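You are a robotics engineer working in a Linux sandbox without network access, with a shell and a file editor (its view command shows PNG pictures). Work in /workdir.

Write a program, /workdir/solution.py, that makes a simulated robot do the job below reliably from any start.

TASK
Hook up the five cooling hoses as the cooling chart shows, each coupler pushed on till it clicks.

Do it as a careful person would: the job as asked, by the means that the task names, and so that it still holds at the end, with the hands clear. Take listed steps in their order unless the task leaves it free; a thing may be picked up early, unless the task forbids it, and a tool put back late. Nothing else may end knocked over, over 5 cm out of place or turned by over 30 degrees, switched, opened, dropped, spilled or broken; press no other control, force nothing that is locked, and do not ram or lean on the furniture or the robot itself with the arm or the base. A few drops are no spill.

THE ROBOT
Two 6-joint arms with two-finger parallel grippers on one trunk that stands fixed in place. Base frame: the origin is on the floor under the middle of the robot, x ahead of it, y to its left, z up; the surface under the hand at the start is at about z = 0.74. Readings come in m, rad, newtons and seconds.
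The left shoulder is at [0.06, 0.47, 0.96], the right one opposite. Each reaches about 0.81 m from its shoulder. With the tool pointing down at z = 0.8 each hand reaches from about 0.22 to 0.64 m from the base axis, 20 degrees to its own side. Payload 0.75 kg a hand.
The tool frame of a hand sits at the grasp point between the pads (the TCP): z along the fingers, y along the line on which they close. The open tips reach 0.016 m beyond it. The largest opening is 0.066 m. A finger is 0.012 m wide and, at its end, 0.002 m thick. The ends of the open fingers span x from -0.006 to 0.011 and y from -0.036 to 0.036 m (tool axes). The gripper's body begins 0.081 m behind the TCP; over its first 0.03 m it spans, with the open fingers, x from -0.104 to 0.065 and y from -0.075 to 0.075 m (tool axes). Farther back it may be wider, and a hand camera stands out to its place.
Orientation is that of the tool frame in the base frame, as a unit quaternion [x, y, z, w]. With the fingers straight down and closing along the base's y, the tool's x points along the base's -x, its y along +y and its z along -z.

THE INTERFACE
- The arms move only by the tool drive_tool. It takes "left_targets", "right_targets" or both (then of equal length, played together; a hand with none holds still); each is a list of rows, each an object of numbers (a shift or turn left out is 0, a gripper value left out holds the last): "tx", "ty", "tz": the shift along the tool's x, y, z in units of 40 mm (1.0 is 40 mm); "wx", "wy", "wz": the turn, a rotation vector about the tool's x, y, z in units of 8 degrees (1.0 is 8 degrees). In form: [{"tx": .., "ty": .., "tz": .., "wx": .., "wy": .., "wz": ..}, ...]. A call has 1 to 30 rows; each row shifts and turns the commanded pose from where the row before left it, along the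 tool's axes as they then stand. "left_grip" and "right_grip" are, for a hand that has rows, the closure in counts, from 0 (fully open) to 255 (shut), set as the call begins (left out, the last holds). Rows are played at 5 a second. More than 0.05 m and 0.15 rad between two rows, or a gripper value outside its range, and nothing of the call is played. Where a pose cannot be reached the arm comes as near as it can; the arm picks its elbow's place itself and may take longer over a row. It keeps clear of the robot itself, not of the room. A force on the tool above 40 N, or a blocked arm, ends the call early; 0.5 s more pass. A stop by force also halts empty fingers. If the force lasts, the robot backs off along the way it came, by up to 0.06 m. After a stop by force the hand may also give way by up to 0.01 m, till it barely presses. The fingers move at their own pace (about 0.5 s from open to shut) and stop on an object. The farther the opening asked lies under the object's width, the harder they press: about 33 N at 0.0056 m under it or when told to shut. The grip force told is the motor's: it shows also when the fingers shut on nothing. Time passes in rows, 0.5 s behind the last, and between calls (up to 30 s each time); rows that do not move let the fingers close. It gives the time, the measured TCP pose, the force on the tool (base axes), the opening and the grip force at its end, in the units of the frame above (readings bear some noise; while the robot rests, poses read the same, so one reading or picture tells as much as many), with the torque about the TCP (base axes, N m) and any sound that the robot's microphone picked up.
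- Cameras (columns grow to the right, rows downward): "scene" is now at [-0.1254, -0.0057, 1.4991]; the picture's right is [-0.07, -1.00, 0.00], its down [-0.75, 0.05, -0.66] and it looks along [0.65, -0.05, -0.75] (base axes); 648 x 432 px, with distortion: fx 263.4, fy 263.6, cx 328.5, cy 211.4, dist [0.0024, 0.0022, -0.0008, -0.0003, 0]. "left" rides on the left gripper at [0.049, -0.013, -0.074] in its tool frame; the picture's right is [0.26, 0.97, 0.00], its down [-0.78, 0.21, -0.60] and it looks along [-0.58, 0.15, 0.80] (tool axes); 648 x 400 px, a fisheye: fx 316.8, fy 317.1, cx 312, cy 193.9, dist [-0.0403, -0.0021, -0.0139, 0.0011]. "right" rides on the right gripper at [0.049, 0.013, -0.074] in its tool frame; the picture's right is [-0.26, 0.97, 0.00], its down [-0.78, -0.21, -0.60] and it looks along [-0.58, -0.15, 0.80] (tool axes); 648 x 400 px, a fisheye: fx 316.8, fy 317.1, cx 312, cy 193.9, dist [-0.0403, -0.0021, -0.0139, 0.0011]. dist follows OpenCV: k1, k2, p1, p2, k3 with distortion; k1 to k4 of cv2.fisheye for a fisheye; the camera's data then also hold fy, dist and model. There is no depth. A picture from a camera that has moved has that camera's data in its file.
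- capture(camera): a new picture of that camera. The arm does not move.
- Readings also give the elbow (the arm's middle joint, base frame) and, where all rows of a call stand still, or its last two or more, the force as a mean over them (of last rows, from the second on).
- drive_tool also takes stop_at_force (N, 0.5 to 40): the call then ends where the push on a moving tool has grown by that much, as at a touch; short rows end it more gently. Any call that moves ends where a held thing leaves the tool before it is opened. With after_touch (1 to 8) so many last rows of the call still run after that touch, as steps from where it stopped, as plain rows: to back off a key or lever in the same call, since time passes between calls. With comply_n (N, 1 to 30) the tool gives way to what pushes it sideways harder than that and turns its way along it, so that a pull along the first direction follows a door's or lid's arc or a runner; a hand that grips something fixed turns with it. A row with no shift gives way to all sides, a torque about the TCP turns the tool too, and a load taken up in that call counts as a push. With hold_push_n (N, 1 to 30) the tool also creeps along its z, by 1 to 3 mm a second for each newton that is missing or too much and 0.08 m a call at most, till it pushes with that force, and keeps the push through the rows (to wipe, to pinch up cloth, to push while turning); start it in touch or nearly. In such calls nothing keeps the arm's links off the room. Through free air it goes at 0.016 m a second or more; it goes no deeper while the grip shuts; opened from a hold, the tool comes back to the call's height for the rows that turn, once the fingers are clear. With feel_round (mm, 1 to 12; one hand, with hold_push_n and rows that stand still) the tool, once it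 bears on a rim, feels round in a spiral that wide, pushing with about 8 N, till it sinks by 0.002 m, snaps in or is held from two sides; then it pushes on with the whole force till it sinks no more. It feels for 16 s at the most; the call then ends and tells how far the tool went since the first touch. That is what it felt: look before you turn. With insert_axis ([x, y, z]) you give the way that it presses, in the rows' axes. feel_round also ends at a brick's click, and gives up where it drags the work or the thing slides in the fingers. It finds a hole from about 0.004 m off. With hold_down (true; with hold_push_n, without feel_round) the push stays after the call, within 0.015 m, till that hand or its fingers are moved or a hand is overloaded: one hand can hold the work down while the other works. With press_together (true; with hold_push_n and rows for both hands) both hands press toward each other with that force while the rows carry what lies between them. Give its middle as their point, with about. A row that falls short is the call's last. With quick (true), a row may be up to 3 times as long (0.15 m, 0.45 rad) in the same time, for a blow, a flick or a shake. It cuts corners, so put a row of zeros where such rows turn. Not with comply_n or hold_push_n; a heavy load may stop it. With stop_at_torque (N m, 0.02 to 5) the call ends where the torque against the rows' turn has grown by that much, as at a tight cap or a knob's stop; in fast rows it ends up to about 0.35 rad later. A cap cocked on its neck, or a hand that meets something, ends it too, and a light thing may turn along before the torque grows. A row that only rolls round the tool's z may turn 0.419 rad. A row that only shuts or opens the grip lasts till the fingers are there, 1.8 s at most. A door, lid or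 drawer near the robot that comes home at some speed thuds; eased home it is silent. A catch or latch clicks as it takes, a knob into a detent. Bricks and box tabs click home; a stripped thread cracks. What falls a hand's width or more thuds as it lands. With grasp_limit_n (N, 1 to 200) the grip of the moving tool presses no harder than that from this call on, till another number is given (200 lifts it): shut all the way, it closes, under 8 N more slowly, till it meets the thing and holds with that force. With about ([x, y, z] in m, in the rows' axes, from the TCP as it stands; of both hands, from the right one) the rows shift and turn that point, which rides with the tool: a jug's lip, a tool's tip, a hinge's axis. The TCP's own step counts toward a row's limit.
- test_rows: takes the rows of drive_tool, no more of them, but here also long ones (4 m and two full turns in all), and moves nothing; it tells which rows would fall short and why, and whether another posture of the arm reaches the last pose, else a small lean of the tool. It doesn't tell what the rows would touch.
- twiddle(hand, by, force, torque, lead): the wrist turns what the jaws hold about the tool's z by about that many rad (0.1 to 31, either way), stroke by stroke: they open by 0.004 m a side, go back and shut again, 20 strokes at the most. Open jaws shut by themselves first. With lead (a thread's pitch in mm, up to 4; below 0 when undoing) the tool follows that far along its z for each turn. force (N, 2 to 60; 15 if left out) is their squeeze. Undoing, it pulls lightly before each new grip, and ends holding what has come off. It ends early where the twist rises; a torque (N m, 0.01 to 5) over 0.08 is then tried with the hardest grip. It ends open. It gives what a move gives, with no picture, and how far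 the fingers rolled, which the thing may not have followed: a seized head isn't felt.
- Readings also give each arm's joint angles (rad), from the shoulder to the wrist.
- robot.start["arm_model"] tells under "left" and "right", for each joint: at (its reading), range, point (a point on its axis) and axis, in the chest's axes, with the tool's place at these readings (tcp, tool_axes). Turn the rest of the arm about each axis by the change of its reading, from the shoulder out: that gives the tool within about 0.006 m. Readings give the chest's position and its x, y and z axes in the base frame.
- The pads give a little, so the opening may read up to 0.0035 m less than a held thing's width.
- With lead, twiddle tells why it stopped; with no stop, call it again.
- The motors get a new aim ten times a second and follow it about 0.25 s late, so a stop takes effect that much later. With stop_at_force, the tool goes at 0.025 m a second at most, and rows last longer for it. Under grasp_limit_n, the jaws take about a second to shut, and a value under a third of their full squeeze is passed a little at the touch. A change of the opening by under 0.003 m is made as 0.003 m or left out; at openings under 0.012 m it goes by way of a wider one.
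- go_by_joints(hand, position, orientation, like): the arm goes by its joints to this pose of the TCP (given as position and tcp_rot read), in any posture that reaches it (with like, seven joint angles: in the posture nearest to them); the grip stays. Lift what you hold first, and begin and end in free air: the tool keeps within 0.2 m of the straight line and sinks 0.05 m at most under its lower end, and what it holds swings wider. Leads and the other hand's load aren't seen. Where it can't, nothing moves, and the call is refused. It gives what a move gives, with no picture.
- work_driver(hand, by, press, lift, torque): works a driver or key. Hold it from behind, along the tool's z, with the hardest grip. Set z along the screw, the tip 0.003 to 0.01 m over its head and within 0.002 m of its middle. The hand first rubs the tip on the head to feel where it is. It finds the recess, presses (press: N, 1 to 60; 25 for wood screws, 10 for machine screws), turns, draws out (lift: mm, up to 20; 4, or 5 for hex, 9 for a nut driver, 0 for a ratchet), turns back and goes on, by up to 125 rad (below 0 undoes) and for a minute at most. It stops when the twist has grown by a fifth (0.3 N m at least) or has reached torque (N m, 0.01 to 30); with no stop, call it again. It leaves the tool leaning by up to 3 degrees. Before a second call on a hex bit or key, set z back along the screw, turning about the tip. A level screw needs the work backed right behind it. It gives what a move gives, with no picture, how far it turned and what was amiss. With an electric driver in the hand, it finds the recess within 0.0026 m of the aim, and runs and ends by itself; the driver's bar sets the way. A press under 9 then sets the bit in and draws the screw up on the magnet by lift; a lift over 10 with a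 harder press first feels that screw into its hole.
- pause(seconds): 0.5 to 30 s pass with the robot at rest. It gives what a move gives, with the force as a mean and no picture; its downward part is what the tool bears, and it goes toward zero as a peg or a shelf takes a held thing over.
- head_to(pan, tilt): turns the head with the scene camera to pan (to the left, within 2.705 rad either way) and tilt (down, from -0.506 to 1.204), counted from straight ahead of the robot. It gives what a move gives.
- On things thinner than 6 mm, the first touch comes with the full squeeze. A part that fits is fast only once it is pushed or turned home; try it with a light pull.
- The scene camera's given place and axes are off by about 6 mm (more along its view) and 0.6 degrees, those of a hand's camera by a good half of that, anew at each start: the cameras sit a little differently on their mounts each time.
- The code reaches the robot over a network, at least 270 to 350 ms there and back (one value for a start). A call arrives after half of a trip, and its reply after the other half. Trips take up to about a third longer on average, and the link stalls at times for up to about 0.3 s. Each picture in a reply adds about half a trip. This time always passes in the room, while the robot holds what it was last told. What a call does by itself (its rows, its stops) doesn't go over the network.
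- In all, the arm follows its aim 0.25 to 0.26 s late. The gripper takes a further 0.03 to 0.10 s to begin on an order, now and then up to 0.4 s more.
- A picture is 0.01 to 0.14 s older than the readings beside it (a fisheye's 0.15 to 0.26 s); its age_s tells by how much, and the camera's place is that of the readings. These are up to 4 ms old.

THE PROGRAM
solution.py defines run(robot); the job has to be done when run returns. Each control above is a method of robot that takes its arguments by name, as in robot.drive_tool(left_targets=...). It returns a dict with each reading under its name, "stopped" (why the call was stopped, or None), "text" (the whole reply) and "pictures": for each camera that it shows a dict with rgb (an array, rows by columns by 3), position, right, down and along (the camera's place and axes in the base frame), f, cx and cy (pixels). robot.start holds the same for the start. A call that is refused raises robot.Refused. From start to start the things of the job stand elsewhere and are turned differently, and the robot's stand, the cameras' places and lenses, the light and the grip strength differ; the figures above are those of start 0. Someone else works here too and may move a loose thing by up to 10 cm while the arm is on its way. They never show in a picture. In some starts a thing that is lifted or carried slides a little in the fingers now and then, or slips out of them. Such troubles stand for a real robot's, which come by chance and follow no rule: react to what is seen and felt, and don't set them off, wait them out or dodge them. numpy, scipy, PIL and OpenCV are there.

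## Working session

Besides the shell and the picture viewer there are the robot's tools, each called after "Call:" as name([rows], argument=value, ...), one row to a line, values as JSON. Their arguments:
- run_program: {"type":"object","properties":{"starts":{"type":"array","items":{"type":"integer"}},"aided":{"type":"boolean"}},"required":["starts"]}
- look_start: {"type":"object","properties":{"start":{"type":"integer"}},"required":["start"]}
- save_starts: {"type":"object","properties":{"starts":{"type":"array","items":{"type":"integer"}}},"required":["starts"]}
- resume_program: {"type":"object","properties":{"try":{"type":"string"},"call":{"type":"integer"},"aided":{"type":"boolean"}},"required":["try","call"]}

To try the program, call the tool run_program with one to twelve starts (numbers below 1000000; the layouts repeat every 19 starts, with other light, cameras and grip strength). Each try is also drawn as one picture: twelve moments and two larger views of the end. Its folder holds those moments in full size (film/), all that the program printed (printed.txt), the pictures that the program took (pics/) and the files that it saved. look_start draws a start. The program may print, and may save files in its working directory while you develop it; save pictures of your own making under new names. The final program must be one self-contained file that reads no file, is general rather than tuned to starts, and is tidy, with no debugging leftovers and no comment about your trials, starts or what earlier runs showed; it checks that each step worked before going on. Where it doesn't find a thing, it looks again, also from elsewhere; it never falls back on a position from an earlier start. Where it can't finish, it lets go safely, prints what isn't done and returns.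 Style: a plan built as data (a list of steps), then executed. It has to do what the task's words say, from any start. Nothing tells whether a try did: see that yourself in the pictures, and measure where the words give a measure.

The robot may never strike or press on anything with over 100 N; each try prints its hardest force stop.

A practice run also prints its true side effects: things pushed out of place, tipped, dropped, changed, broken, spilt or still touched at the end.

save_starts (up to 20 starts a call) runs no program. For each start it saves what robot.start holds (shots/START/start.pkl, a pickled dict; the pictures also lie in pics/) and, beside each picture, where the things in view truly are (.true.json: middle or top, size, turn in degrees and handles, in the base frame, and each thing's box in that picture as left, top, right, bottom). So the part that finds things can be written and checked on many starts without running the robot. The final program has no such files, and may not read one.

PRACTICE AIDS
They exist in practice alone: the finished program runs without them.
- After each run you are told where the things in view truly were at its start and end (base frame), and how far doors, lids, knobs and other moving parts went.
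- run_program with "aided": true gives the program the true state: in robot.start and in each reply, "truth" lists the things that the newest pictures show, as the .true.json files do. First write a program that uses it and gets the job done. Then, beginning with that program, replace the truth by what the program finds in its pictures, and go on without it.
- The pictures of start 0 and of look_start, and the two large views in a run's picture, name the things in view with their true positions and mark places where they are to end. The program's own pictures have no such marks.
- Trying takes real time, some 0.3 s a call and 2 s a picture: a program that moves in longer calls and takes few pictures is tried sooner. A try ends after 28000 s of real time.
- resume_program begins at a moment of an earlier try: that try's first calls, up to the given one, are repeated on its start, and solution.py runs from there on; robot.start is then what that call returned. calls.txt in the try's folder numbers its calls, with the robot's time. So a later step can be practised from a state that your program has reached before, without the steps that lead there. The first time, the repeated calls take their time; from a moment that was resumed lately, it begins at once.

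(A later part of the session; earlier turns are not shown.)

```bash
        out = place + back * (0.006 + 0.025 * ramp(self.rig.local(coupler.point(MOUTH))[0], -0.045, -0.02))
        hand.move((out + 0.006 * Z, axes), (np.r_[out[:2], CARRY + 0.015], axes), step=0.012)
        self.failures.pop()

    def lift(self, hand, hose):
        """Raises the held end till the hose hangs clear of the others."""
        middle = np.mean([c.place for c in hose.loose] + [hose.path.mean(0)], axis=0)
        inward = unit((hand.arm.shoulder - middle) * [1, 1, 0])
        options = [hanging(hand, hand.grasp, middle + inward * d) for d in np.arange(0, 0.2, 0.025)]
        _, place, axes = min(enumerate(options), key=lambda option: option[1][0] + 0.3 * option[0])[1]
        hand.move(hand.grasp.tool(place + 0.07 * Z, axes), step=0.018)

    def let_down(self, hand, landing, end):
        """Sets the hanging end down on its spot and lays the hose out till the held end is at end."""
        _, place, axes = hanging(hand, hand.grasp, landing.place)
        hand.move(hand.grasp.tool(place + 0.07 * Z, axes), step=0.014)
        self.robot.pause(seconds=1)
        turning = turn_of(self.rig.axes @ axes.T)
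        hand.move(*[hand.grasp.tool(place + (end - place) * [t, t ** 1.5, t] - X * 0.12 * t * (1 - t), turn(turning * t) @ axes)
                    for t in np.linspace(0, 1, 5)], step=0.015)

    def put_down(self, hand, spot):
        hand.move(hand.grasp.tool(np.r_[spot.place[:2], CARRY], spot.axes), step=0.015, learn=0.7)
        hand.move(hand.grasp.tool(spot.place + 0.006 * Z, spot.axes), step=0.012)
        self.let_go(hand)

    def let_go(self, hand):
        hand.grasp = None
        hand.grip(NARROW)
        place, axes = hand.pose
        away = place + 0.02 * Z - 0.015 * axes[:, 2]
        hand.move((away, axes), (away + 0.04 * Z - 0.02 * axes[:, 2], axes), step=0.015)

    def plug(self, hand, port):
        """Lines the held coupler up with a nipple by sight and pushes it on; a miss is tried again a little aside."""
        rig, grasp = self.rig, hand.grasp
        far, near, _ = port_places(rig, port)
        self.failures.append((hand, port, grasp.pitch))

        def axes():
            strain, roll = port_roll(hand, grasp, rig, port)
            if strain == np.inf:
                raise Trouble("the coupler sits too askew in the fingers")
            return rig.axes @ frame(0, 0, roll)

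        hand.move(grasp.tool(far, axes()), step=0.015, learn=0.5)
        view = hand.look()
        hand.see_held(view)
        hand.sight(view, rig)
        for aside, up in ((0, 0), (0, 0), (0, 2), (0, -2), (2, 0), (-2, 0)):
            hand.move(grasp.tool(near, axes()), step=0.012, learn=0.5)
            view = hand.look()
            if hand.see_held(view) and hand.sight(view, rig, 0.003, 0.015):
                if self.push_on(hand, rig.port(port) + rig.axes @ [0, aside, up] / 1000, axes()):
                    rig.taken[port] = grasp.coupler.colour
                    self.failures.pop()
                    return self.let_go(hand)
        raise Trouble(f"the coupler doesn't go onto port {port}")

    def push_on(self, hand, root, axes):
        """Pushes the held coupler along a nipple till it clicks and tries it with a light pull. Tells if it holds."""
        way = axes[:, 0]

        def at(along):
            return hand.grasp.tool(root + way * along, axes)

        def depth():
            return (hand.load[0] - root) @ way

        for before in (0.015, 0.011, 0.007, 0.003):
            hand.move(at(TOUCH - before), step=0.004, learn=0.6)
        hand.move(at(TOUCH + 0.001), step=0.003)
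        hand.sounds = ""
        for force in (0.1, 2, 4, 6, 9, 12, 15, 18, 20, 22, 24, 26):
            free = hand.press(at(min(depth() + 0.002, SEATED + 0.012)), force * way)
            if "snap" in hand.sounds or not free or (force >= 9 and depth() < TOUCH + 0.005):
                break
        hand.press(at(depth()), 0.4 * force * way * free)
        clicked = "snap" in hand.sounds
        for pull in (2, 5) if clicked else (2, 5, 8, 12):
            hand.press(at(depth() - 0.001), -pull * way)
            if depth() < TOUCH + 0.001:
                hand.move(at(TOUCH - 0.015), step=0.005)
                return False
        hand.press(at(depth()), 0 * way)
        return True

    def rescue(self, hand):
        """After trouble: lays down what the hand still holds, and takes the hand away."""
        try:
            if hand.grasp:
                hand.grip(SHUT)
                if hand.gap > 0.004:
                    place, axes = hand.load
                    place[0] = min(place[0], self.rig.place[0] - 0.09)
                    poses = [hand.grasp.tool(np.r_[place[:2], z], frame(heading(axes[:, 0])))
                             for z in (min(place[2], CARRY + 0.1), LYING + 0.012)]
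                    hand.grasp = None
                    hand.move(*poses, step=0.012)
        except Trouble as trouble:
            print(trouble)
        try:
            self.let_go(hand)
        except Trouble as trouble:
            print(trouble)

    def hook_up(self, entry):
        """Looks and moves, over and over, till both ends of a chart entry are on their ports."""
        for _ in range(MOVES_PER_HOSE):
            if entry not in self.todo():
                return
            self.survey()
            move = self.planner.next_move(entry)
            if move.hand is None:
                raise Trouble("no way was found to go on")
            try:
                for step, *arguments in move.steps:
                    getattr(self, step)(move.hand, *arguments)
            except Trouble as trouble:
                print(f"{entry[1]}-{entry[2]}: {trouble}")
                self.rescue(move.hand)
        raise Trouble("too many moves went wrong")


def run(robot):
    job = Job(robot)
    job.read_chart()
    for hand in job.hands:
        job.calibrate(hand)
    try:
        for entry in sorted(job.chart, key=lambda entry: round(PORTS[entry[2]] - PORTS[entry[1]], 3)):
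            job.hook_up(entry)
    except Trouble as trouble:
        print("gave up:", trouble)
    job.scene()
    print("taken", "".join(sorted(job.rig.taken)))
E
rm src/h_job.py
python3 - <<'E'
s=open('/workdir/src/z_debug.py').read()
a=s.index('def _survey(')
s=s[:a]+'''def _e(e): return e if not isinstance(e, Coupler) else (*(e.place[:2] * 1000).round().astype(int).tolist(), int(np.degrees(e.yaw)))
def _hs(hoses): return " ".join(f"{'?brk'[h.colour]}{[_e(e) for e in h.ends]}{'' if h.doubt < .01 else round(float(h.doubt), 2)}".replace(" ", "") for h in hoses)
def _planner(r, p, rig, hands, table, hoses, *a):
    cv2.imwrite(f"d{_D['pics']:03d}_plan.jpg", _drawplan(table, hoses))
    _say("survey", _hs(hoses))
def _ms(m): return f"{m.cost:.1f} {m.hand and m.hand.side} " + " ".join(f"{s[0]}:{','.join(str(round(np.degrees(a)) if isinstance(a, float) else _e(a)) for a in s[1:] if isinstance(a, (Coupler, str, float)))}".replace(" ", "") for s in m.steps)
def _hide(rig, view):
    if not view.camera.fisheye: _keep("scene", view, rig=(rig.place, rig.yaw, dict(rig.taken)), hands=[(h.shift, h.twist) for h in _D["job"].hands])
def _miss(h, pose): return _mm(h.pose[0] - pose[0]), _dg(turn_of(h.pose[1] @ pose[1].T))
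_G = globals()
_wrap(_G, "fit_coupler", _fc); _wrap(_G, "fit_hand", _fh)
_wrap(_G, "mount_of", lambda r, v, n, g: _say("mount", _mm(r[0].place - n.place), round(r[1], 2)))
_wrap(Rig, "hide_in", before=_hide)
_wrap(Planner, "__init__", _planner)
_wrap(Planner, "next_move", lambda r, p, e: _say("MOVE", e[1] + e[2], _ms(r)))
_wrap(Job, "read_chart", lambda r, j: (_D.update(job=j), _say("rig", j.rig.place, _dg(j.rig.yaw), j.chart)))
_wrap(Job, "pick", lambda r, j, h, *a: _say("picked gap", h.gap))
for _n in ("lift", "let_down", "put_down", "rescue"): _wrap(Job, _n, before=lambda *a, _n=_n: _say("  " + _n))
_wrap(Job, "plug", before=lambda j, h, p: _say("PLUG", p, h.side, np.round(port_roll(h, h.grasp, j.rig, p), 2), "lever", round(abs(j.rig.port(p)[1] - h.arm.shoulder[1]), 3)))
_wrap(Job, "push_on", lambda r, *a: _say("pushed", r), lambda j, h, root, *a: _D.update(root=root, rig=j.rig))
_wrap(Hand, "move", lambda r, h, *p, **k: _say("    move", *_miss(h, p[-1]), h.gap, _mm(h.trim)))
_wrap(Hand, "grip", lambda r, h, c: _say("    grip", c, h.gap))
_wrap(Hand, "press", lambda r, h, p, f: _say("    press", round(f[0]), _mm((h.load[0] - _D["root"]) @ _D["rig"].axes), _miss(h, p)[1], _D["last"][h.side + "_wrist_force"], h.gap))
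_run = run
def run(robot):
    t = time.process_time()
    try: _run(_Robot(robot))
    except Exception:
        _say(traceback.format_exc()); print(traceback.format_exc()[-600:])
    _say("end, cpu", round(time.process_time() - t))
'''
open('/workdir/src/z_debug.py','w').write(s)
E
./build.sh
cat > t_plan.py <<'E'
exec(open('dev.py').read())
import time,sys
z=open('src/z_debug.py').read();exec(z[z.index('def _e(e)'):z.index('def _planner')]);exec(z[z.index('def _ms('):z.index('def _hide')])
class R:
    def __init__(s,st): s.start=st
chart=[(1,'A','3'),(1,'B','1'),(3,'2','5'),(2,'4','D'),(2,'6','C')]
order=sorted(chart,key=lambda e:round(PORTS[e[2]]-PORTS[e[1]],3))
for s in eval(sys.argv[1]):
    S=pickle.load(open(f'shots/{s}/start.pkl','rb'));hands=[Hand(R(S),side) for side in SIDES]
    r=pickle.load(open(f'runs/004_start{s}/log.pkl','rb'))[1]
    v=View(r['pictures']['scene']);rig=find_rig(v);v.camera=align_scene(v,rig,[0,0,0]);rig.hide_in(v)
    t=time.time();P=TableMap(v,(.14,rig.place[1]-.64),rig.place[:2]+[.1,.64]);H=find_hoses(P,v.camera,rig,chart)
    print('==',s,rig.place[:2].round(3),_hs(H),round(time.time()-t,1))
    n=0
    for e in order:
        while not all(p in rig.taken for p in e[1:]) and n<30:
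            n+=1;t=time.time();p=Planner(rig,hands,P,H,[x for x in chart if not all(q in rig.taken for q in x[1:])],[])
            if n==1: print('under',[(H.index(h),H.index(o),round(float(u),2)) for h,d in p.under.items() for o,u in d.items() if u])
            else:
                for h,d in p.under.items():
                    for o in d:
                        if hasattr(h,'n') or hasattr(o,'n'): d[o]=float(d[o]>0 and getattr(h,'n',0)<getattr(o,'n',0))
            m=p.next_move(e);print(' ',e[1]+e[2],_ms(m),round(time.time()-t,1))
            if m.hand is None: n=99;break
            c=m.steps[0][1];h=[h for h in H if any(x is c for x in h.ends)][0];last=m.steps[-1];H.remove(h)
            other=m.steps[2][1] if len(m.steps)==4 else [x for x in h.ends if x is not c][0]
            ends=[last[1],other]
            if last[0]=='plug': rig.taken[last[1]]=h.colour
            A,B=[Coupler(1,rig.port(x,SEATED),0.) if isinstance(x,str) else x for x in ends];u=np.linspace(0,1,50)[:,None]
            k=.25-.25*max(0,np.linalg.norm(A.place-B.place)-.11)
            path=(1-u)**3*A.point(TAIL)+3*u*(1-u)**2*A.point(-k)+3*u*u*(1-u)*B.point(-k)+u**3*B.point(TAIL);path[:,2]=TABLE+.005+(path[:,2]-TABLE-.005)*np.abs(2*u[:,0]-1)
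            new=Hose(h.colour,ends,path);new.n=n;H.append(new)
E
python3 t_plan.py "[1,4,7]"
```

```text
1578 solution.py
== 1 [ 0.498 -0.01 ] b[(416,-26,-7),(432,16,-29)] b[(390,392,14),(420,290,14)] r[(418,-236,14),(390,-130,14)] r[(394,206,14),(402,114,22)] k[(454,-428,-7),(458,-320,-7)] 2.6
under [(0, 3, 0.79), (3, 0, 0.21)]
  A3 0.3 left pick:(420,290,14),10 lift: let_down:(406,447,24) put_down:(426,337,0) 0.3
  A3 5.1 left pick:(402,114,22),10 lift: let_down:(506,477,24) put_down:(526,367,0) 0.2
  A3 0.4 left pick:(432,16,-29),20 lift: let_down:(382,184,-17) plug:A 0.5
  A3 0.3 left pick:(382,184,-17),40 plug:3 0.0
  4D 0.3 right pick:(458,-320,-7),10 lift: let_down:(410,-469,-23) put_down:(429,-359,0) 0.2
  4D 2.1 right pick:(390,-130,14),10 lift: let_down:(510,-497,-23) put_down:(529,-387,0) 0.1
  4D 7.4 left pick:(506,477,24),40 lift: let_down:(408,-34,-23) put_down:(428,76,0) 0.6
  4D 0.5 right pick:(408,-34,-23),10 lift: let_down:(408,-86,43) plug:D 0.4
  4D 0.1 right pick:(408,-86,43),20 plug:4 0.0
  25 11.4 right pick:(429,-359,0),10 lift: let_down:(409,-208,-23) put_down:(428,-98,0) 0.4
  25 6.4 right pick:(409,-208,-23),20 lift: let_down:(383,54,30) plug:5 0.5
  25 6.1 left pick:(383,54,30),20 plug:2 0.0
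  B1 0.7 left pick:(406,447,24),0 lift: let_down:(407,134,-17) plug:B 0.1
  B1 0.0 left pick:(407,134,-17),20 plug:1 0.0
  6C 0.6 right pick:(510,-497,-23),10 lift: let_down:(384,-156,17) plug:C 0.1
  6C 0.0 right pick:(384,-156,17),40 plug:6 0.0
== 4 [0.513 0.008] b[(420,-132,7),(412,-24,7)] b[(394,394,29),(442,298,29)] r[(398,192,22),(440,92,22)] r[(438,-190,7),(418,-84,7)] k[(464,-386,7),(448,-280,7)] 1.9
under [(0, 3, 0.04), (3, 0, 0.96)]
  A3 0.3 left pick:(442,298,29),10 lift: let_down:(421,466,24) put_down:(442,356,0) 0.3
  A3 4.1 left pick:(440,92,22),10 lift: let_down:(521,495,24) put_down:(541,385,0) 0.2
  A3 1.2 left pick:(412,-24,7),40 lift: let_down:(397,203,-17) plug:A 0.3
  A3 0.2 left pick:(397,203,-17),40 plug:3 0.0
  4D 0.2 right pick:(448,-280,7),10 lift: let_down:(425,-450,-23) put_down:(445,-340,0) 0.2
  4D 2.1 right pick:(418,-84,7),20 lift: let_down:(525,-479,-23) put_down:(545,-369,0) 0.1
  4D 8.0 left pick:(521,495,24),40 lift: let_down:(423,-15,-23) put_down:(443,95,0) 0.6
  4D 1.0 right pick:(423,-15,-23),20 lift: let_down:(399,-187,17) plug:D 0.4
  4D 0.3 right pick:(399,-187,17),40 plug:4 0.0
  25 11.4 right pick:(445,-340,0),10 lift: let_down:(424,-189,-23) put_down:(443,-79,0) 0.4
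  25 6.5 right pick:(424,-189,-23),20 lift: let_down:(398,33,22) plug:5 0.5
  25 5.7 left pick:(398,33,22),20 plug:2 0.0
  B1 0.7 left pick:(421,466,24),10 lift: let_down:(422,153,-17) plug:B 0.1
  B1 0.1 left pick:(422,153,-17),20 plug:1 0.0
  6C 0.5 right pick:(525,-479,-23),10 lift: let_down:(424,-137,17) plug:C 0.1
  6C 0.0 right pick:(424,-137,17),20 plug:6 0.0
== 7 [ 0.545 -0.102] b[(502,228,-29),(554,324,-22)] b[(500,-242,0),(508,-136,-7)] r[(496,8,29),(446,104,29)] r[(396,-202,-7),(392,-110,-14)] k[(442,-364,7),(426,-258,7)] 1.9
under [(1, 3, 0.97), (3, 1, 0.03)]
  A3 0.4 right pick:(396,-202,-7),10 lift: let_down:(454,-456,23) put_down:(474,-566,0) 0.2
  A3 2.5 right pick:(496,8,29),20 lift: let_down:(554,-485,23) put_down:(573,-595,0) 0.1
  A3 0.9 right pick:(500,-242,0),20 lift: let_down:(431,24,21) plug:3 0.1
  A3 0.5 left pick:(431,24,21),20 plug:A 0.0
  4D 6.4 right pick:(442,-364,7),10 lift: let_down:(554,-543,23) put_down:(573,-653,0) 0.2
  4D 5.6 right pick:(454,-456,23),10 lift: let_down:(455,-247,-26) plug:4 0.6
  4D 0.1 right pick:(455,-247,-26),10 plug:D 0.0
  25 3.4 right pick:(554,-543,23),40 lift: let_down:(455,-207,-39) plug:2 0.2
  25 0.5 right pick:(455,-207,-39),30 plug:5 0.0
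  B1 1.0 left pick:(554,324,-22),20 lift: let_down:(431,44,-17) plug:B 0.1
  B1 0.2 left pick:(431,44,-17),30 plug:1 0.0
  6C 1.1 right pick:(554,-485,23),20 lift: let_down:(454,-307,-17) plug:6 0.1
  6C 0.1 right pick:(454,-307,-17),10 plug:C 0.0
```

```bash
cd /workdir && ls && wc -l src/*.py
```

```text
ba1.py
build.sh
coupfit.py
data.py
dev.py
geo.py
kin.py
kp.py
lay19.pkl
lay19.py
lay19b.py
mont.py
montage.py
pics
plans.py
rig.pkl
rigfit.py
runs
shapefit.py
shots
solution.py
src
src_v1
start0
summ.py
t.py
t1.py
t2.py
t3.py
t4.py
t_plan.py
t_scene.py
v
x1.py
x10.py
x11.py
x12.py
x13.py
x2.py
x3.py
x4.py
x5.py
x6.py
x7.py
x8.py
x9.py
xlib.py
zoom.py
  118 src/a_core.py
   81 src/b_arm.py
  166 src/c_fit.py
  150 src/d_models.py
  118 src/e_plan.py
  184 src/f_scene.py
  209 src/g_hand.py
  237 src/h_moves.py
  226 src/i_job.py
   89 src/z_debug.py
 1578 total
```

```bash
cd /workdir && cat src/a_core.py src/b_arm.py src/c_fit.py src/d_models.py
```

```text
"""Hooks up the five cooling hoses as the cooling chart shows."""
import itertools
from dataclasses import dataclass

import cv2
import numpy as np
from scipy.ndimage import map_coordinates
from scipy.optimize import linear_sum_assignment
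from scipy.spatial.transform import Rotation

X, Y, Z = np.eye(3)
TABLE = 0.74
SIDES = {"left": 1, "right": -1}


# ------------------------------------------------------------------ geometry

def turn(vector):
    """The rotation matrix of a rotation vector."""
    return cv2.Rodrigues(np.asarray(vector, float))[0]


def turn_of(matrix):
    return Rotation.from_matrix(matrix).as_rotvec()


def unit(v):
    return v / np.linalg.norm(v, axis=-1, keepdims=True)


def wrap(angle):
    return (angle + np.pi) % (2 * np.pi) - np.pi


def heading(v):
    return np.arctan2(v[..., 1], v[..., 0])


def frame(yaw, rise=0.0, roll=0.0):
    """Axes of a thing whose x has this yaw and rise and that is rolled about its x."""
    return turn(yaw * Z) @ turn(-rise * Y) @ turn(roll * X)


def leaning(pitch):
    """Tool axes with the fingers down, closing along y, and their tips swung forward by pitch."""
    return turn(-pitch * Y) @ np.diag([-1.0, 1.0, -1.0])


class Camera:
    """A lens at a place; its axes are right, down and along."""

    def __init__(self, picture, place=None, axes=None):
        self.picture = picture
        if place is None:
            place = np.array(picture["position"], float)
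            axes = np.array([picture[k] for k in ("right", "down", "along")], float).T
            axes = Rotation.from_matrix(axes).as_matrix()
        self.place, self.axes = place, axes
        self.f = np.array([picture["f"], picture.get("fy", picture["f"])])
        self.centre = np.array([picture["cx"], picture["cy"]])
        self.k = np.array(picture.get("dist", np.zeros(5)))
        self.fisheye = picture.get("model") == "fisheye"

    def at(self, place, axes):
        return Camera(self.picture, place, axes)

    def _bend(self, t):
        k, t2 = self.k, t * t
        return 1 + t2 * (k[0] + t2 * (k[1] + t2 * (k[2] + t2 * k[3])))

    def _distort(self, x, y):
        k, r2 = self.k, x * x + y * y
        g = r2 * (k[0] + r2 * (k[1] + r2 * k[4]))
        return np.stack([x * g + 2 * k[2] * x * y + k[3] * (r2 + 2 * x * x),
                         y * g + 2 * k[3] * x * y + k[2] * (r2 + 2 * y * y)], -1)

    def pixel(self, points):
        q = (np.asarray(points, float) - self.place) @ self.axes
        if self.fisheye:
            r = np.hypot(q[..., 0], q[..., 1]) + 1e-12
            t = np.arctan2(r, q[..., 2])
            m = q[..., :2] * (t * self._bend(np.minimum(t, 1.2)) / r)[..., None]
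        else:
            m = q[..., :2] / q[..., 2:]
            m = m + self._distort(m[..., 0], m[..., 1])
        return m * self.f + self.centre

    def ray(self, pixels):
        m = (np.asarray(pixels, float) - self.centre) / self.f
        if self.fisheye:
            t = d = np.linalg.norm(m, axis=-1, keepdims=True) + 1e-12
            for _ in range(8):
                t = d / self._bend(np.minimum(t, 1.2))
            v = np.concatenate([m * np.sin(t) / d, np.cos(t)], -1)
        else:
            v = m
            for _ in range(5):
                v = m - self._distort(v[..., 0], v[..., 1])
            v = unit(np.concatenate([v, np.ones_like(v[..., :1])], -1))
        return v @ self.axes.T

    def on_level(self, pixels, z):
        v = self.ray(pixels)
        return self.place + v * (z - self.place[2]) / v[..., 2:]


def sample(image, pixels):
    """The image's values at a grid of pixels, interpolated."""
    p = np.asarray(pixels, np.float32)
    return cv2.remap(image, p[..., 0], p[..., 1], cv2.INTER_LINEAR)


def blur(image, sigma):
    return cv2.GaussianBlur(image, (0, 0), sigma)


def ramp(value, low, high):
    return np.clip((value - low) / (high - low), 0, 1)


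# ---------------------------------------------------------------------- arms

JOINTS = [0, 1, 3, 4, 5, 6]
STIFFNESS = np.array([78.0, 200.0, 190.0, 40.0, 90.0, 25.0])    # N m per rad
LAST_LINK = np.array([-Z, Y, X]).T


class Arm:
    """Kinematics of one arm. Its angles are the readings, mirrored for the left arm."""

    def __init__(self, start, side):
        model = start["arm_model"][side]
        _, shoulder, _, elbow, _, wrist, _ = np.array(model["point"])
        self.shoulder = shoulder + np.array(start["chest position"])
        self.upper = np.linalg.norm(elbow - shoulder)
        self.fore = np.linalg.norm(wrist - elbow)
        self.hand = np.linalg.norm(np.array(model["tcp"]) - wrist)
        forward = np.cross(model["axis"][1], Z)
        self.crank = np.arctan2((elbow - shoulder) @ forward, (elbow - shoulder)[2]) - model["at"][1]
        self.mirror = np.array([-SIDES[side], 1, 1, -SIDES[side], 1, -SIDES[side]])
        self.low, self.high = np.array(model["range"])[JOINTS].T

    def _links(self, q):
        waist = turn(q[0] * Z)
        fore = waist @ turn((q[1] + q[2] - np.pi / 2) * Y)
        elbow = self.shoulder + waist @ turn((q[1] + self.crank) * Y)[:, 2] * self.upper
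        return waist, fore, elbow, elbow + fore[:, 0] * self.fore

    def pose(self, q):
        _, fore, _, wrist = self._links(q)
        axes = fore @ turn(q[3] * X) @ turn(q[4] * Y) @ turn(q[5] * X) @ LAST_LINK
        return wrist + axes[:, 2] * self.hand, axes

    def jacobian(self, q):
        waist, fore, elbow, wrist = self._links(q)
        place, axes = self.pose(q)
        about = np.array([Z, waist[:, 1], waist[:, 1], fore[:, 0], fore @ turn(q[3] * X)[:, 1], axes[:, 2]])
        through = np.array([self.shoulder, self.shoulder, elbow, wrist, wrist, wrist])
        return np.vstack([np.cross(about, place - through).T, about.T])

    def stretch(self, place, axes):
        """The distance from shoulder to wrist that a pose asks for, as a share of the arm's length."""
        return np.linalg.norm(place - axes[:, 2] * self.hand - self.shoulder) / (self.upper + self.fore)

    def angles(self, place, axes):
        """The joint angles for a pose, with the elbow up and the wrist bent down."""
        wrist = place - axes[:, 2] * self.hand - self.shoulder
        a, b = self.upper, self.fore
        d = min(np.linalg.norm(wrist), a + b - 1e-6)
        lean = np.arctan2(np.hypot(*wrist[:2]), wrist[2]) - np.arccos((a * a + d * d - b * b) / (2 * a * d))
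        bend = np.arccos(np.clip((d * d - a * a - b * b) / (2 * a * b), -1, 1))
        q = np.array([heading(wrist), lean - self.crank, bend + self.crank])
        m = self._links(q)[1].T @ axes @ LAST_LINK.T
        return np.r_[q, np.arctan2(m[1, 0], -m[2, 0]), np.arccos(np.clip(m[0, 0], -1, 1)), np.arctan2(m[0, 1], m[0, 2])]

    def strain(self, poses):
        """How awkward a run of poses is: 0 if easy, infinite if out of reach, at a stop or with a straight wrist."""
        stretch = max(self.stretch(*pose) for pose in poses)
        if stretch > 0.985:
            return np.inf
        q = np.array([self.angles(*pose) for pose in poses])
        room = min((q - self.low).min(), (self.high - q).min())
        if room < 0.12 or q[:, 4].min() < 0.17 or np.abs(np.diff(q, axis=0)).max(initial=0) > 2:
            return np.inf
        return (3 * ramp(stretch, 0.94, 0.985) ** 2 + 2 * ramp(q[:, 4].min(), 0.45, 0.17) ** 2
                + ramp(room, 0.4, 0.12) ** 2)

    def play(self, q):
        """How far each joint sags under the arm's weight, and how far friction holds it back (rad)."""
        lever = -self.jacobian(q)[2]
        sag = lever * [0, 0.041, 0.026, 0.045, 0.031, 0]
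        return sag, [0.0046, 0.0028, 0.0034, 0.0044, 0.0022, 0.0047] + np.abs(lever) * [0, 0.0224, 0.0168, 0, 0.018, 0]


def between(a, b, step=0.03, swing=0.12, least=1):
    """Poses along the straight way from pose a to pose b."""
    r = turn_of(a[1].T @ b[1])
    n = int(max(least, np.ceil(np.linalg.norm(b[0] - a[0]) / step), np.ceil(np.linalg.norm(r) / swing)))
    return [(a[0] + (b[0] - a[0]) * t, a[1] @ turn(r * t)) for t in np.arange(1, n + 1) / n]


# ------------------------------------------------- fitting solids to pictures

BRASS, BLUE, RED, BLACK, WHITE = range(5)
COLOURS = {"blue": BLUE, "red": RED, "black": BLACK}


class View:
    """A picture, split into one channel for each colour that matters."""

    def __init__(self, picture):
        self.camera = Camera(picture)
        rgb = blur(np.asarray(picture["rgb"], np.float32), 0.6)
        top, low = rgb.max(2), rgb.min(2)
        grey = (top - low < 0.2 * top) & (top > 0.55 * np.percentile(top, 97))
        white = np.median(rgb[grey], axis=0) if grey.sum() > 100 else np.full(3, 180.0)
        self.rgb = rgb = (rgb / white).astype(np.float32)
        r, g, b = np.moveaxis(rgb, 2, 0)
        total = r + g + b + 0.15
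        light = np.log(rgb.max(2) + 0.12) / 1.3
        self.channels = np.stack([np.clip((np.minimum(r, g) - b) / total / 0.27, 0, 1),
                                  np.clip((b - r) / total / 0.45, 0, 1),
                                  np.clip(((r - g) / total - 0.15) / 0.4, 0, 1),
                                  -light, light], -1).astype(np.float32)
        self.clear = np.ones(top.shape, np.float32)
        if self.camera.fisheye:
            v, u = np.indices(top.shape)
            self.clear[np.hypot(u - self.camera.centre[0], v - self.camera.centre[1]) > 0.96 * self.camera.f[0]] = 0

    def hide(self, camera, parts, margin=3):
        """Marks the pixels that these solids cover as telling nothing."""
        for corners, _ in parts:
            rim = corners[hull(corners, camera.place, corners.mean(0) - camera.place)[0]]
            rim = np.linspace(rim, np.roll(rim, -1, 0), 8, endpoint=False, axis=1).reshape(-1, 3)
            rim = np.round(camera.pixel(rim)).astype(np.int32)
            cv2.fillPoly(self.clear, [rim], 0)
            cv2.polylines(self.clear, [rim], True, 0, 2 * margin + 1)

    def at(self, pixels, kinds):
        """Each pixel's value in its own channel, and whether it can be seen."""
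        u, v = pixels[..., 0], pixels[..., 1]
        kinds = np.broadcast_to(kinds, u.shape)
        return (map_coordinates(self.channels, [v, u, kinds], order=1, mode="nearest"),
                map_coordinates(self.clear, [v, u], order=0))

    def edges(self, pixels, outward, kinds, reach):
        """Looks along the normals for the place where each colour ends."""
        s = np.arange(-reach - 1.5, reach + 1.6, 0.5)
        grid = pixels[:, None] + outward[:, None] * s[:, None]
        value, clear = self.at(grid, kinds[:, None])
        colour = sample(self.rgb, grid)
        drop = (value[:, :-6] - value[:, 6:]) * clear[:, :-6] * clear[:, 6:]
        steep = np.linalg.norm(colour[:, 2:-4] - colour[:, 4:-2], axis=-1)
        score = np.maximum(drop, 0) ** 2 * steep ** 0.7
        s = s[3:-3]
        row = np.arange(len(pixels))
        best = np.clip(np.argmax(score * np.exp(-(s / reach) ** 2), 1), 1, len(s) - 2)
        a, b, c = (score[row, best + i] for i in (-1, 0, 1))
        peak = (b >= a) & (b >= c)
        offset = s[best] + 0.25 * (a - c) / np.minimum(a - 2 * b + c, -1e-9) * peak
        return offset, ramp(drop[row, best], 0.06, 0.25) * peak, clear[:, len(s) // 2 + 3]


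def prism(x0, x1, r0, r1=None, sides=20, phase=0.0, at=(0, 0, 0)):
    a = phase + np.arange(sides) * 2 * np.pi / sides
    return np.vstack([np.c_[np.full(sides, x), r * np.cos(a), r * np.sin(a)]
                      for x, r in ((x0, r0), (x1, r1 or r0))]) + at


def box(xs, ys, zs):
    return np.array(list(itertools.product(xs, ys, zs)))


def flatten(points, eye, toward):
    """Where points appear from eye on a plane across toward."""
    w = unit(np.asarray(toward, float))
    u = unit(np.cross(w, np.eye(3)[np.argmin(np.abs(w))]))
    d = points - eye
    return np.stack([d @ u, d @ np.cross(w, u)], -1) / np.maximum(d @ w, 1e-4)[..., None]


def hull(corners, eye, toward):
    flat = flatten(corners, eye, toward)
    order = cv2.convexHull((flat * 1000).astype(np.float32), returnPoints=False).ravel()
    return order, flat[order]


def outline(parts, eye, toward, spacing):
    """Points on the visible outlines of convex solids that are listed from near to far.

    Gives for each point its place, a second one along the outline, its colour and its solid.
    """
    rims = [hull(corners, eye, toward) for corners, _ in parts]
    found = []
    for i, ((corners, kind), (order, _)) in enumerate(zip(parts, rims)):
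        if kind is None:
            continue
        rim = corners[np.r_[order, order[0]]]
        run = np.r_[0, np.cumsum(np.linalg.norm(np.diff(unit(rim - eye), axis=0), axis=1) + 1e-9)]
        marks = np.linspace(0, run[-1], 2 * max(8, int(run[-1] / spacing)) + 1)[1::2]
        k = np.searchsorted(run, marks) - 1
        along = rim[k + 1] - rim[k]
        points = rim[k] + along * ((marks - run[k]) / np.diff(run)[k])[:, None]
        found.append((points, points + 1e-4 * unit(along), np.full(len(k), kind), np.full(len(k), i)))
    points, ahead, kinds, owner = map(np.concatenate, zip(*found))
    flat, shown = flatten(points, eye, toward), np.ones(len(points), bool)
    for i, ((_, kind), (_, rim)) in enumerate(zip(parts, rims)):
        side = unit(np.roll(rim, -1, 0) - rim)
        d = flat[:, None] - rim
        inside = (side[:, 0] * d[..., 1] - side[:, 1] * d[..., 0]).min(1) > -0.003
        shown &= ~(inside & ((owner > i) | ((owner < i) & (kinds == kind))))
    return points[shown], ahead[shown], kinds[shown], owner[shown]


def normals(camera, points, ahead):
    pixels = camera.pixel(points)
    t = unit(camera.pixel(ahead) - pixels)
    return pixels, np.stack([t[..., 1], -t[..., 0]], -1)


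@dataclass
class Fit:
    x: np.ndarray            # the parameters
    information: np.ndarray  # their inverse covariance
    support: np.ndarray      # for each outline point in view, how well the picture bears it out
    owner: np.ndarray        # and the solid that it belongs to

    def share(self, solids=None):
        s = self.support if solids is None else self.support[np.isin(self.owner, solids)]
        return s.sum() / max(len(s), 8)


def fit(view, camera_of, outline_of, x, mean, information, reaches, noise=1.5):
    """Moves a model till its outline lies on the picture's edges.

    camera_of(x) is the camera in the model's frame; mean and information are what is known of x.
    """
    x = np.array(x, float)
    for reach in reaches:
        camera = camera_of(x)
        points, ahead, kinds, owner = outline_of(camera.place)
        pixels, outward = normals(camera, points, ahead)
        offset, strength, clear = view.edges(pixels, outward, kinds, reach)
        slope = np.stack([((camera_of(x + 1e-5 * e).pixel(points) - pixels) * outward).sum(1) / 1e-5
                          for e in np.eye(len(x))], 1)
        step, width = np.zeros(len(x)), 0.3 + 0.25 * reach
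        for _ in range(6):
            agree = strength / (1 + ((offset - slope @ step) / width) ** 2) ** 2
            weighted = slope.T * agree / max(noise, width) ** 2
            total = weighted @ slope + information
            step = np.linalg.solve(total, weighted @ offset + information @ (mean - x))
        x = x + step
    support = strength / (1 + ((offset - slope @ step) / 1.5) ** 4)
    return Fit(x, total, support[clear > 0], owner[clear > 0])


def known(*spreads):
    return np.diag(1 / np.square(spreads))


def contrast(view, camera, points, ahead, kinds, gap):
    """For each of many placings of an outline, how much more of its colour it has inside than outside."""
    pixels, outward = normals(camera, points, ahead)
    (inner, a), (outer, b) = (view.at(pixels + outward * gap * s, kinds) for s in (-1, 1))
    return (np.clip(inner - outer, -0.6, 0.6) * a * b).mean(-1)


# ------------------------------------------------------------ shapes (metres)

def finger_parts(gap):
    """The fingers in the tool frame."""
    blade = np.array([[0.0095, 0, 0.016], [-0.0003, 0, 0.016], [0.0095, 0.002, 0.016], [-0.0003, 0.002, 0.016],
                      [0.0218, 0.007, -0.045], [0.0218, 0.0285, -0.045],
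                      [-0.0277, 0.0076, -0.06], [-0.0277, 0.0285, -0.06]])
    bulge = prism(0.01, 0.0261, 0.0123)[:, [1, 0, 2]] + [0.0163, 0, -0.0506]
    return [((v + Y * gap / 2) * [1, k, 1], BLACK) for k in (1, -1) for v in (bulge, blade)]


def palm_parts(gap):
    return [(box([-0.035, 0.022], [k * (gap / 2 + 0.007), k * 0.075], [-0.075, -0.055]), BLACK) for k in (1, -1)]


def mount_of(view, nominal, gap):
    """Where the hand's camera truly sits in the tool frame, from the outline of the fingers."""
    def camera_of(x):
        return nominal.at(nominal.place + x[:3], nominal.axes @ turn(x[3:]))

    def outline_of(eye):
        edge = outline(finger_parts(gap), eye, nominal.axes[:, 2], 0.02)
        return [a[edge[0][:, 2] > -0.052] for a in edge]

    fits = [fit(view, camera_of, outline_of, np.r_[nominal.axes[:, 2] * d, 0, 0, 0], np.zeros(6),
                known(*[0.004] * 3, *[0.004] * 3), (30, 20, 12, 8, 5, 3, 3)) for d in (-0.007, 0, 0.007)]
    best = max(fits, key=Fit.share)
    return camera_of(best.x), best.share()


# A coupler's frame is at its middle, with x toward its mouth.
MOUTH, TAIL = 0.022, -0.022
HOSE_LENGTH = 0.40


def coupler_parts(colour):
    return [(prism(-0.034, TAIL, 0.0043), colour), (prism(TAIL, -0.0085, 0.0062), None),
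            (prism(-0.0085, 0.006, 0.0109, sides=6, phase=np.pi / 2), BRASS), (prism(0.006, 0.0103, 0.0097), colour),
            (np.vstack([prism(0.0103, 0.0211, 0.0098), prism(0.0211, MOUTH, 0.0098, 0.0089)]), BRASS)]


def fit_coupler(view, guess, spreads, reaches=(12, 8, 5, 3, 3), starts=((0, 0),)):
    """Refines a coupler's pose. The spreads are for its shift along its own axes, its yaw and its rise."""
    parts, eye = coupler_parts(guess.colour), view.camera

    def moved(x):
        return Coupler(guess.colour, guess.place + frame(guess.yaw, guess.rise) @ x[:3],
                       guess.yaw + x[3], rise=guess.rise + x[4], roll=guess.roll + x[5])

    def camera_of(x):
        c = moved(x)
        axes = c.axes
        return eye.at(axes.T @ (eye.place - c.place), axes.T @ eye.axes)

    def outline_of(place):
        order = sorted(parts, key=lambda part: abs(part[0][:, 0].mean() - place[0]))
        edge = outline(order, place, -place, 0.008)
        return [a[edge[0][:, 0] > -0.0335] for a in edge]

    best = max((fit(view, camera_of, outline_of, [along, 0, 0, 0, rise, roll], [0, 0, 0, 0, 0, roll],
                    known(*spreads, 0.5), reaches)
                for along, rise in starts for roll in (0, np.pi / 6)), key=Fit.share)
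    found = moved(best.x)
    found.score = best.support.sum() / max(len(best.support), 60)
    return found


def hose_colour(view, coupler):
    """The colour of the hose just behind a coupler."""
    pixels = view.camera.pixel([coupler.point(along) for along in np.arange(-0.034, -0.026, 0.001)])
    blue, red = (np.median(view.at(pixels, kind)[0]) for kind in (BLUE, RED))
    return BLACK if max(blue, red) < 0.3 else BLUE if blue > red else RED


# The rig's frame is on the table under the middle of the mould's face, with x into the mould.
PORTS = dict(zip("AB123456CD", 0.05 * np.array([5.5, 4.5, 2.5, 1.5, 0.5, -0.5, -1.5, -2.5, -4.5, -5.5])))
PORT_HEIGHT, NIPPLE_TIP, SEATED = 0.045, -0.0219, -0.0335
BODIES = [(box([0, 0.05], [0.1956, 0.3044], [0.0069, 0.0705]), BLUE),
          (box([0, 0.05], [-0.3044, -0.1956], [0.0069, 0.0705]), RED),
          (box([0, 0.13], [-0.154, 0.154], [0, 0.09]), None)]
FRONTS = [(box([-0.0022], [-0.15, 0.15], [0.0688, 0.089]), WHITE), (box([0], [-0.175, 0.175], [0, 0.0165]), BLACK)]


def nipple_parts(port):
    at = (0, PORTS[port], PORT_HEIGHT)
    return [(prism(NIPPLE_TIP, NIPPLE_TIP + 1e-4, 0.0026, at=at), BLACK),
            (np.vstack([prism(NIPPLE_TIP, -0.019, 0.0034, 0.0043, at=at), prism(-0.019, -0.0162, 0.0043, at=at)]), BRASS),
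            (prism(-0.0162, -0.0085, 0.0038, at=at), BRASS),
            (prism(-0.0085, -0.001, 0.009, sides=6, phase=np.pi / 2, at=at), BRASS)]


class Rig:
    """The mould between its supply and return blocks."""

    def __init__(self, place, yaw):
        self.place, self.yaw, self.axes = np.array(place), yaw, frame(yaw)
        self.taken = {}     # port: colour of the coupler on it

    def point(self, local):
        return self.place + np.asarray(local) @ self.axes.T

    def port(self, name, along=0.0):
        return self.point([along, PORTS[name], PORT_HEIGHT])

    def local(self, points):
        return (points - self.place) @ self.axes

    def seen_by(self, camera):
        return camera.at(self.local(camera.place), self.axes.T @ camera.axes)

    def seated_parts(self):
        return [(prism(SEATED - 0.012, 0, 0.012, sides=8, at=(0, PORTS[p], PORT_HEIGHT)), None) for p in self.taken]

    def outline(self, eye, spacing=0.012):
        """The rig's visible edges from a place in its own frame; the long ones are thinned out."""
        near = sorted((p for p in PORTS if p not in self.taken and abs(PORTS[p] - eye[1]) < 2 * abs(eye[0])),
                      key=lambda p: abs(PORTS[p] - eye[1]))
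        small = self.seated_parts() + [part for p in near for part in nipple_parts(p)]
        bodies = sorted(BODIES, key=lambda part: abs(part[0][:, 1].mean() - eye[1]))
        edge = outline(small + FRONTS + bodies, eye, X, spacing)
        points, _, kinds, owner = edge
        keep = ((owner < len(small)) | (np.arange(len(owner)) % 3 == 0)) & ~((kinds == WHITE) & (points[:, 2] > 0.085))
        return [a[keep] for a in edge]

    def hide_in(self, view):
        whole = [(box([-0.002, 0.14], [-0.178, 0.178], [0, 0.0165]), None)]
        view.hide(self.seen_by(view.camera), whole + BODIES + self.seated_parts()
                  + [(prism(NIPPLE_TIP, 0, 0.009, sides=8, at=(0, y, PORT_HEIGHT)), None) for y in PORTS.values()], 1)


def fit_hand(view, rig, place, spread, swing):
    """How a hand at place has to be shifted and turned so that its camera shows the rig as the view does."""
    eye = view.camera

    def camera_of(x):
        twist = turn(x[3:])
        return rig.seen_by(eye.at(place + x[:3] + twist @ (eye.place - place), twist @ eye.axes))

    points, ahead, kinds, _ = rig.outline(rig.local(eye.place), 0.03)
    steps = np.linspace(-2.2 * spread, 2.2 * spread, 15)
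    shifts = np.array(list(itertools.product(steps[1::3], steps, steps[2:-2])))
    guesses = []
    for roll in (-swing, 0, swing):
        moved = (shifts @ rig.axes)[:, None]
        score = contrast(view, camera_of(np.r_[0, 0, 0, roll, 0, 0]), points - moved, ahead - moved, kinds, 4)
        guesses.append(np.r_[shifts[score.argmax()], roll, 0, 0])
    return max((fit(view, camera_of, rig.outline, guess, np.zeros(6), known(*[spread] * 3, *[swing] * 3),
                    (16, 12, 8, 5, 3, 3)) for guess in [np.zeros(6)] + guesses), key=Fit.share)
```

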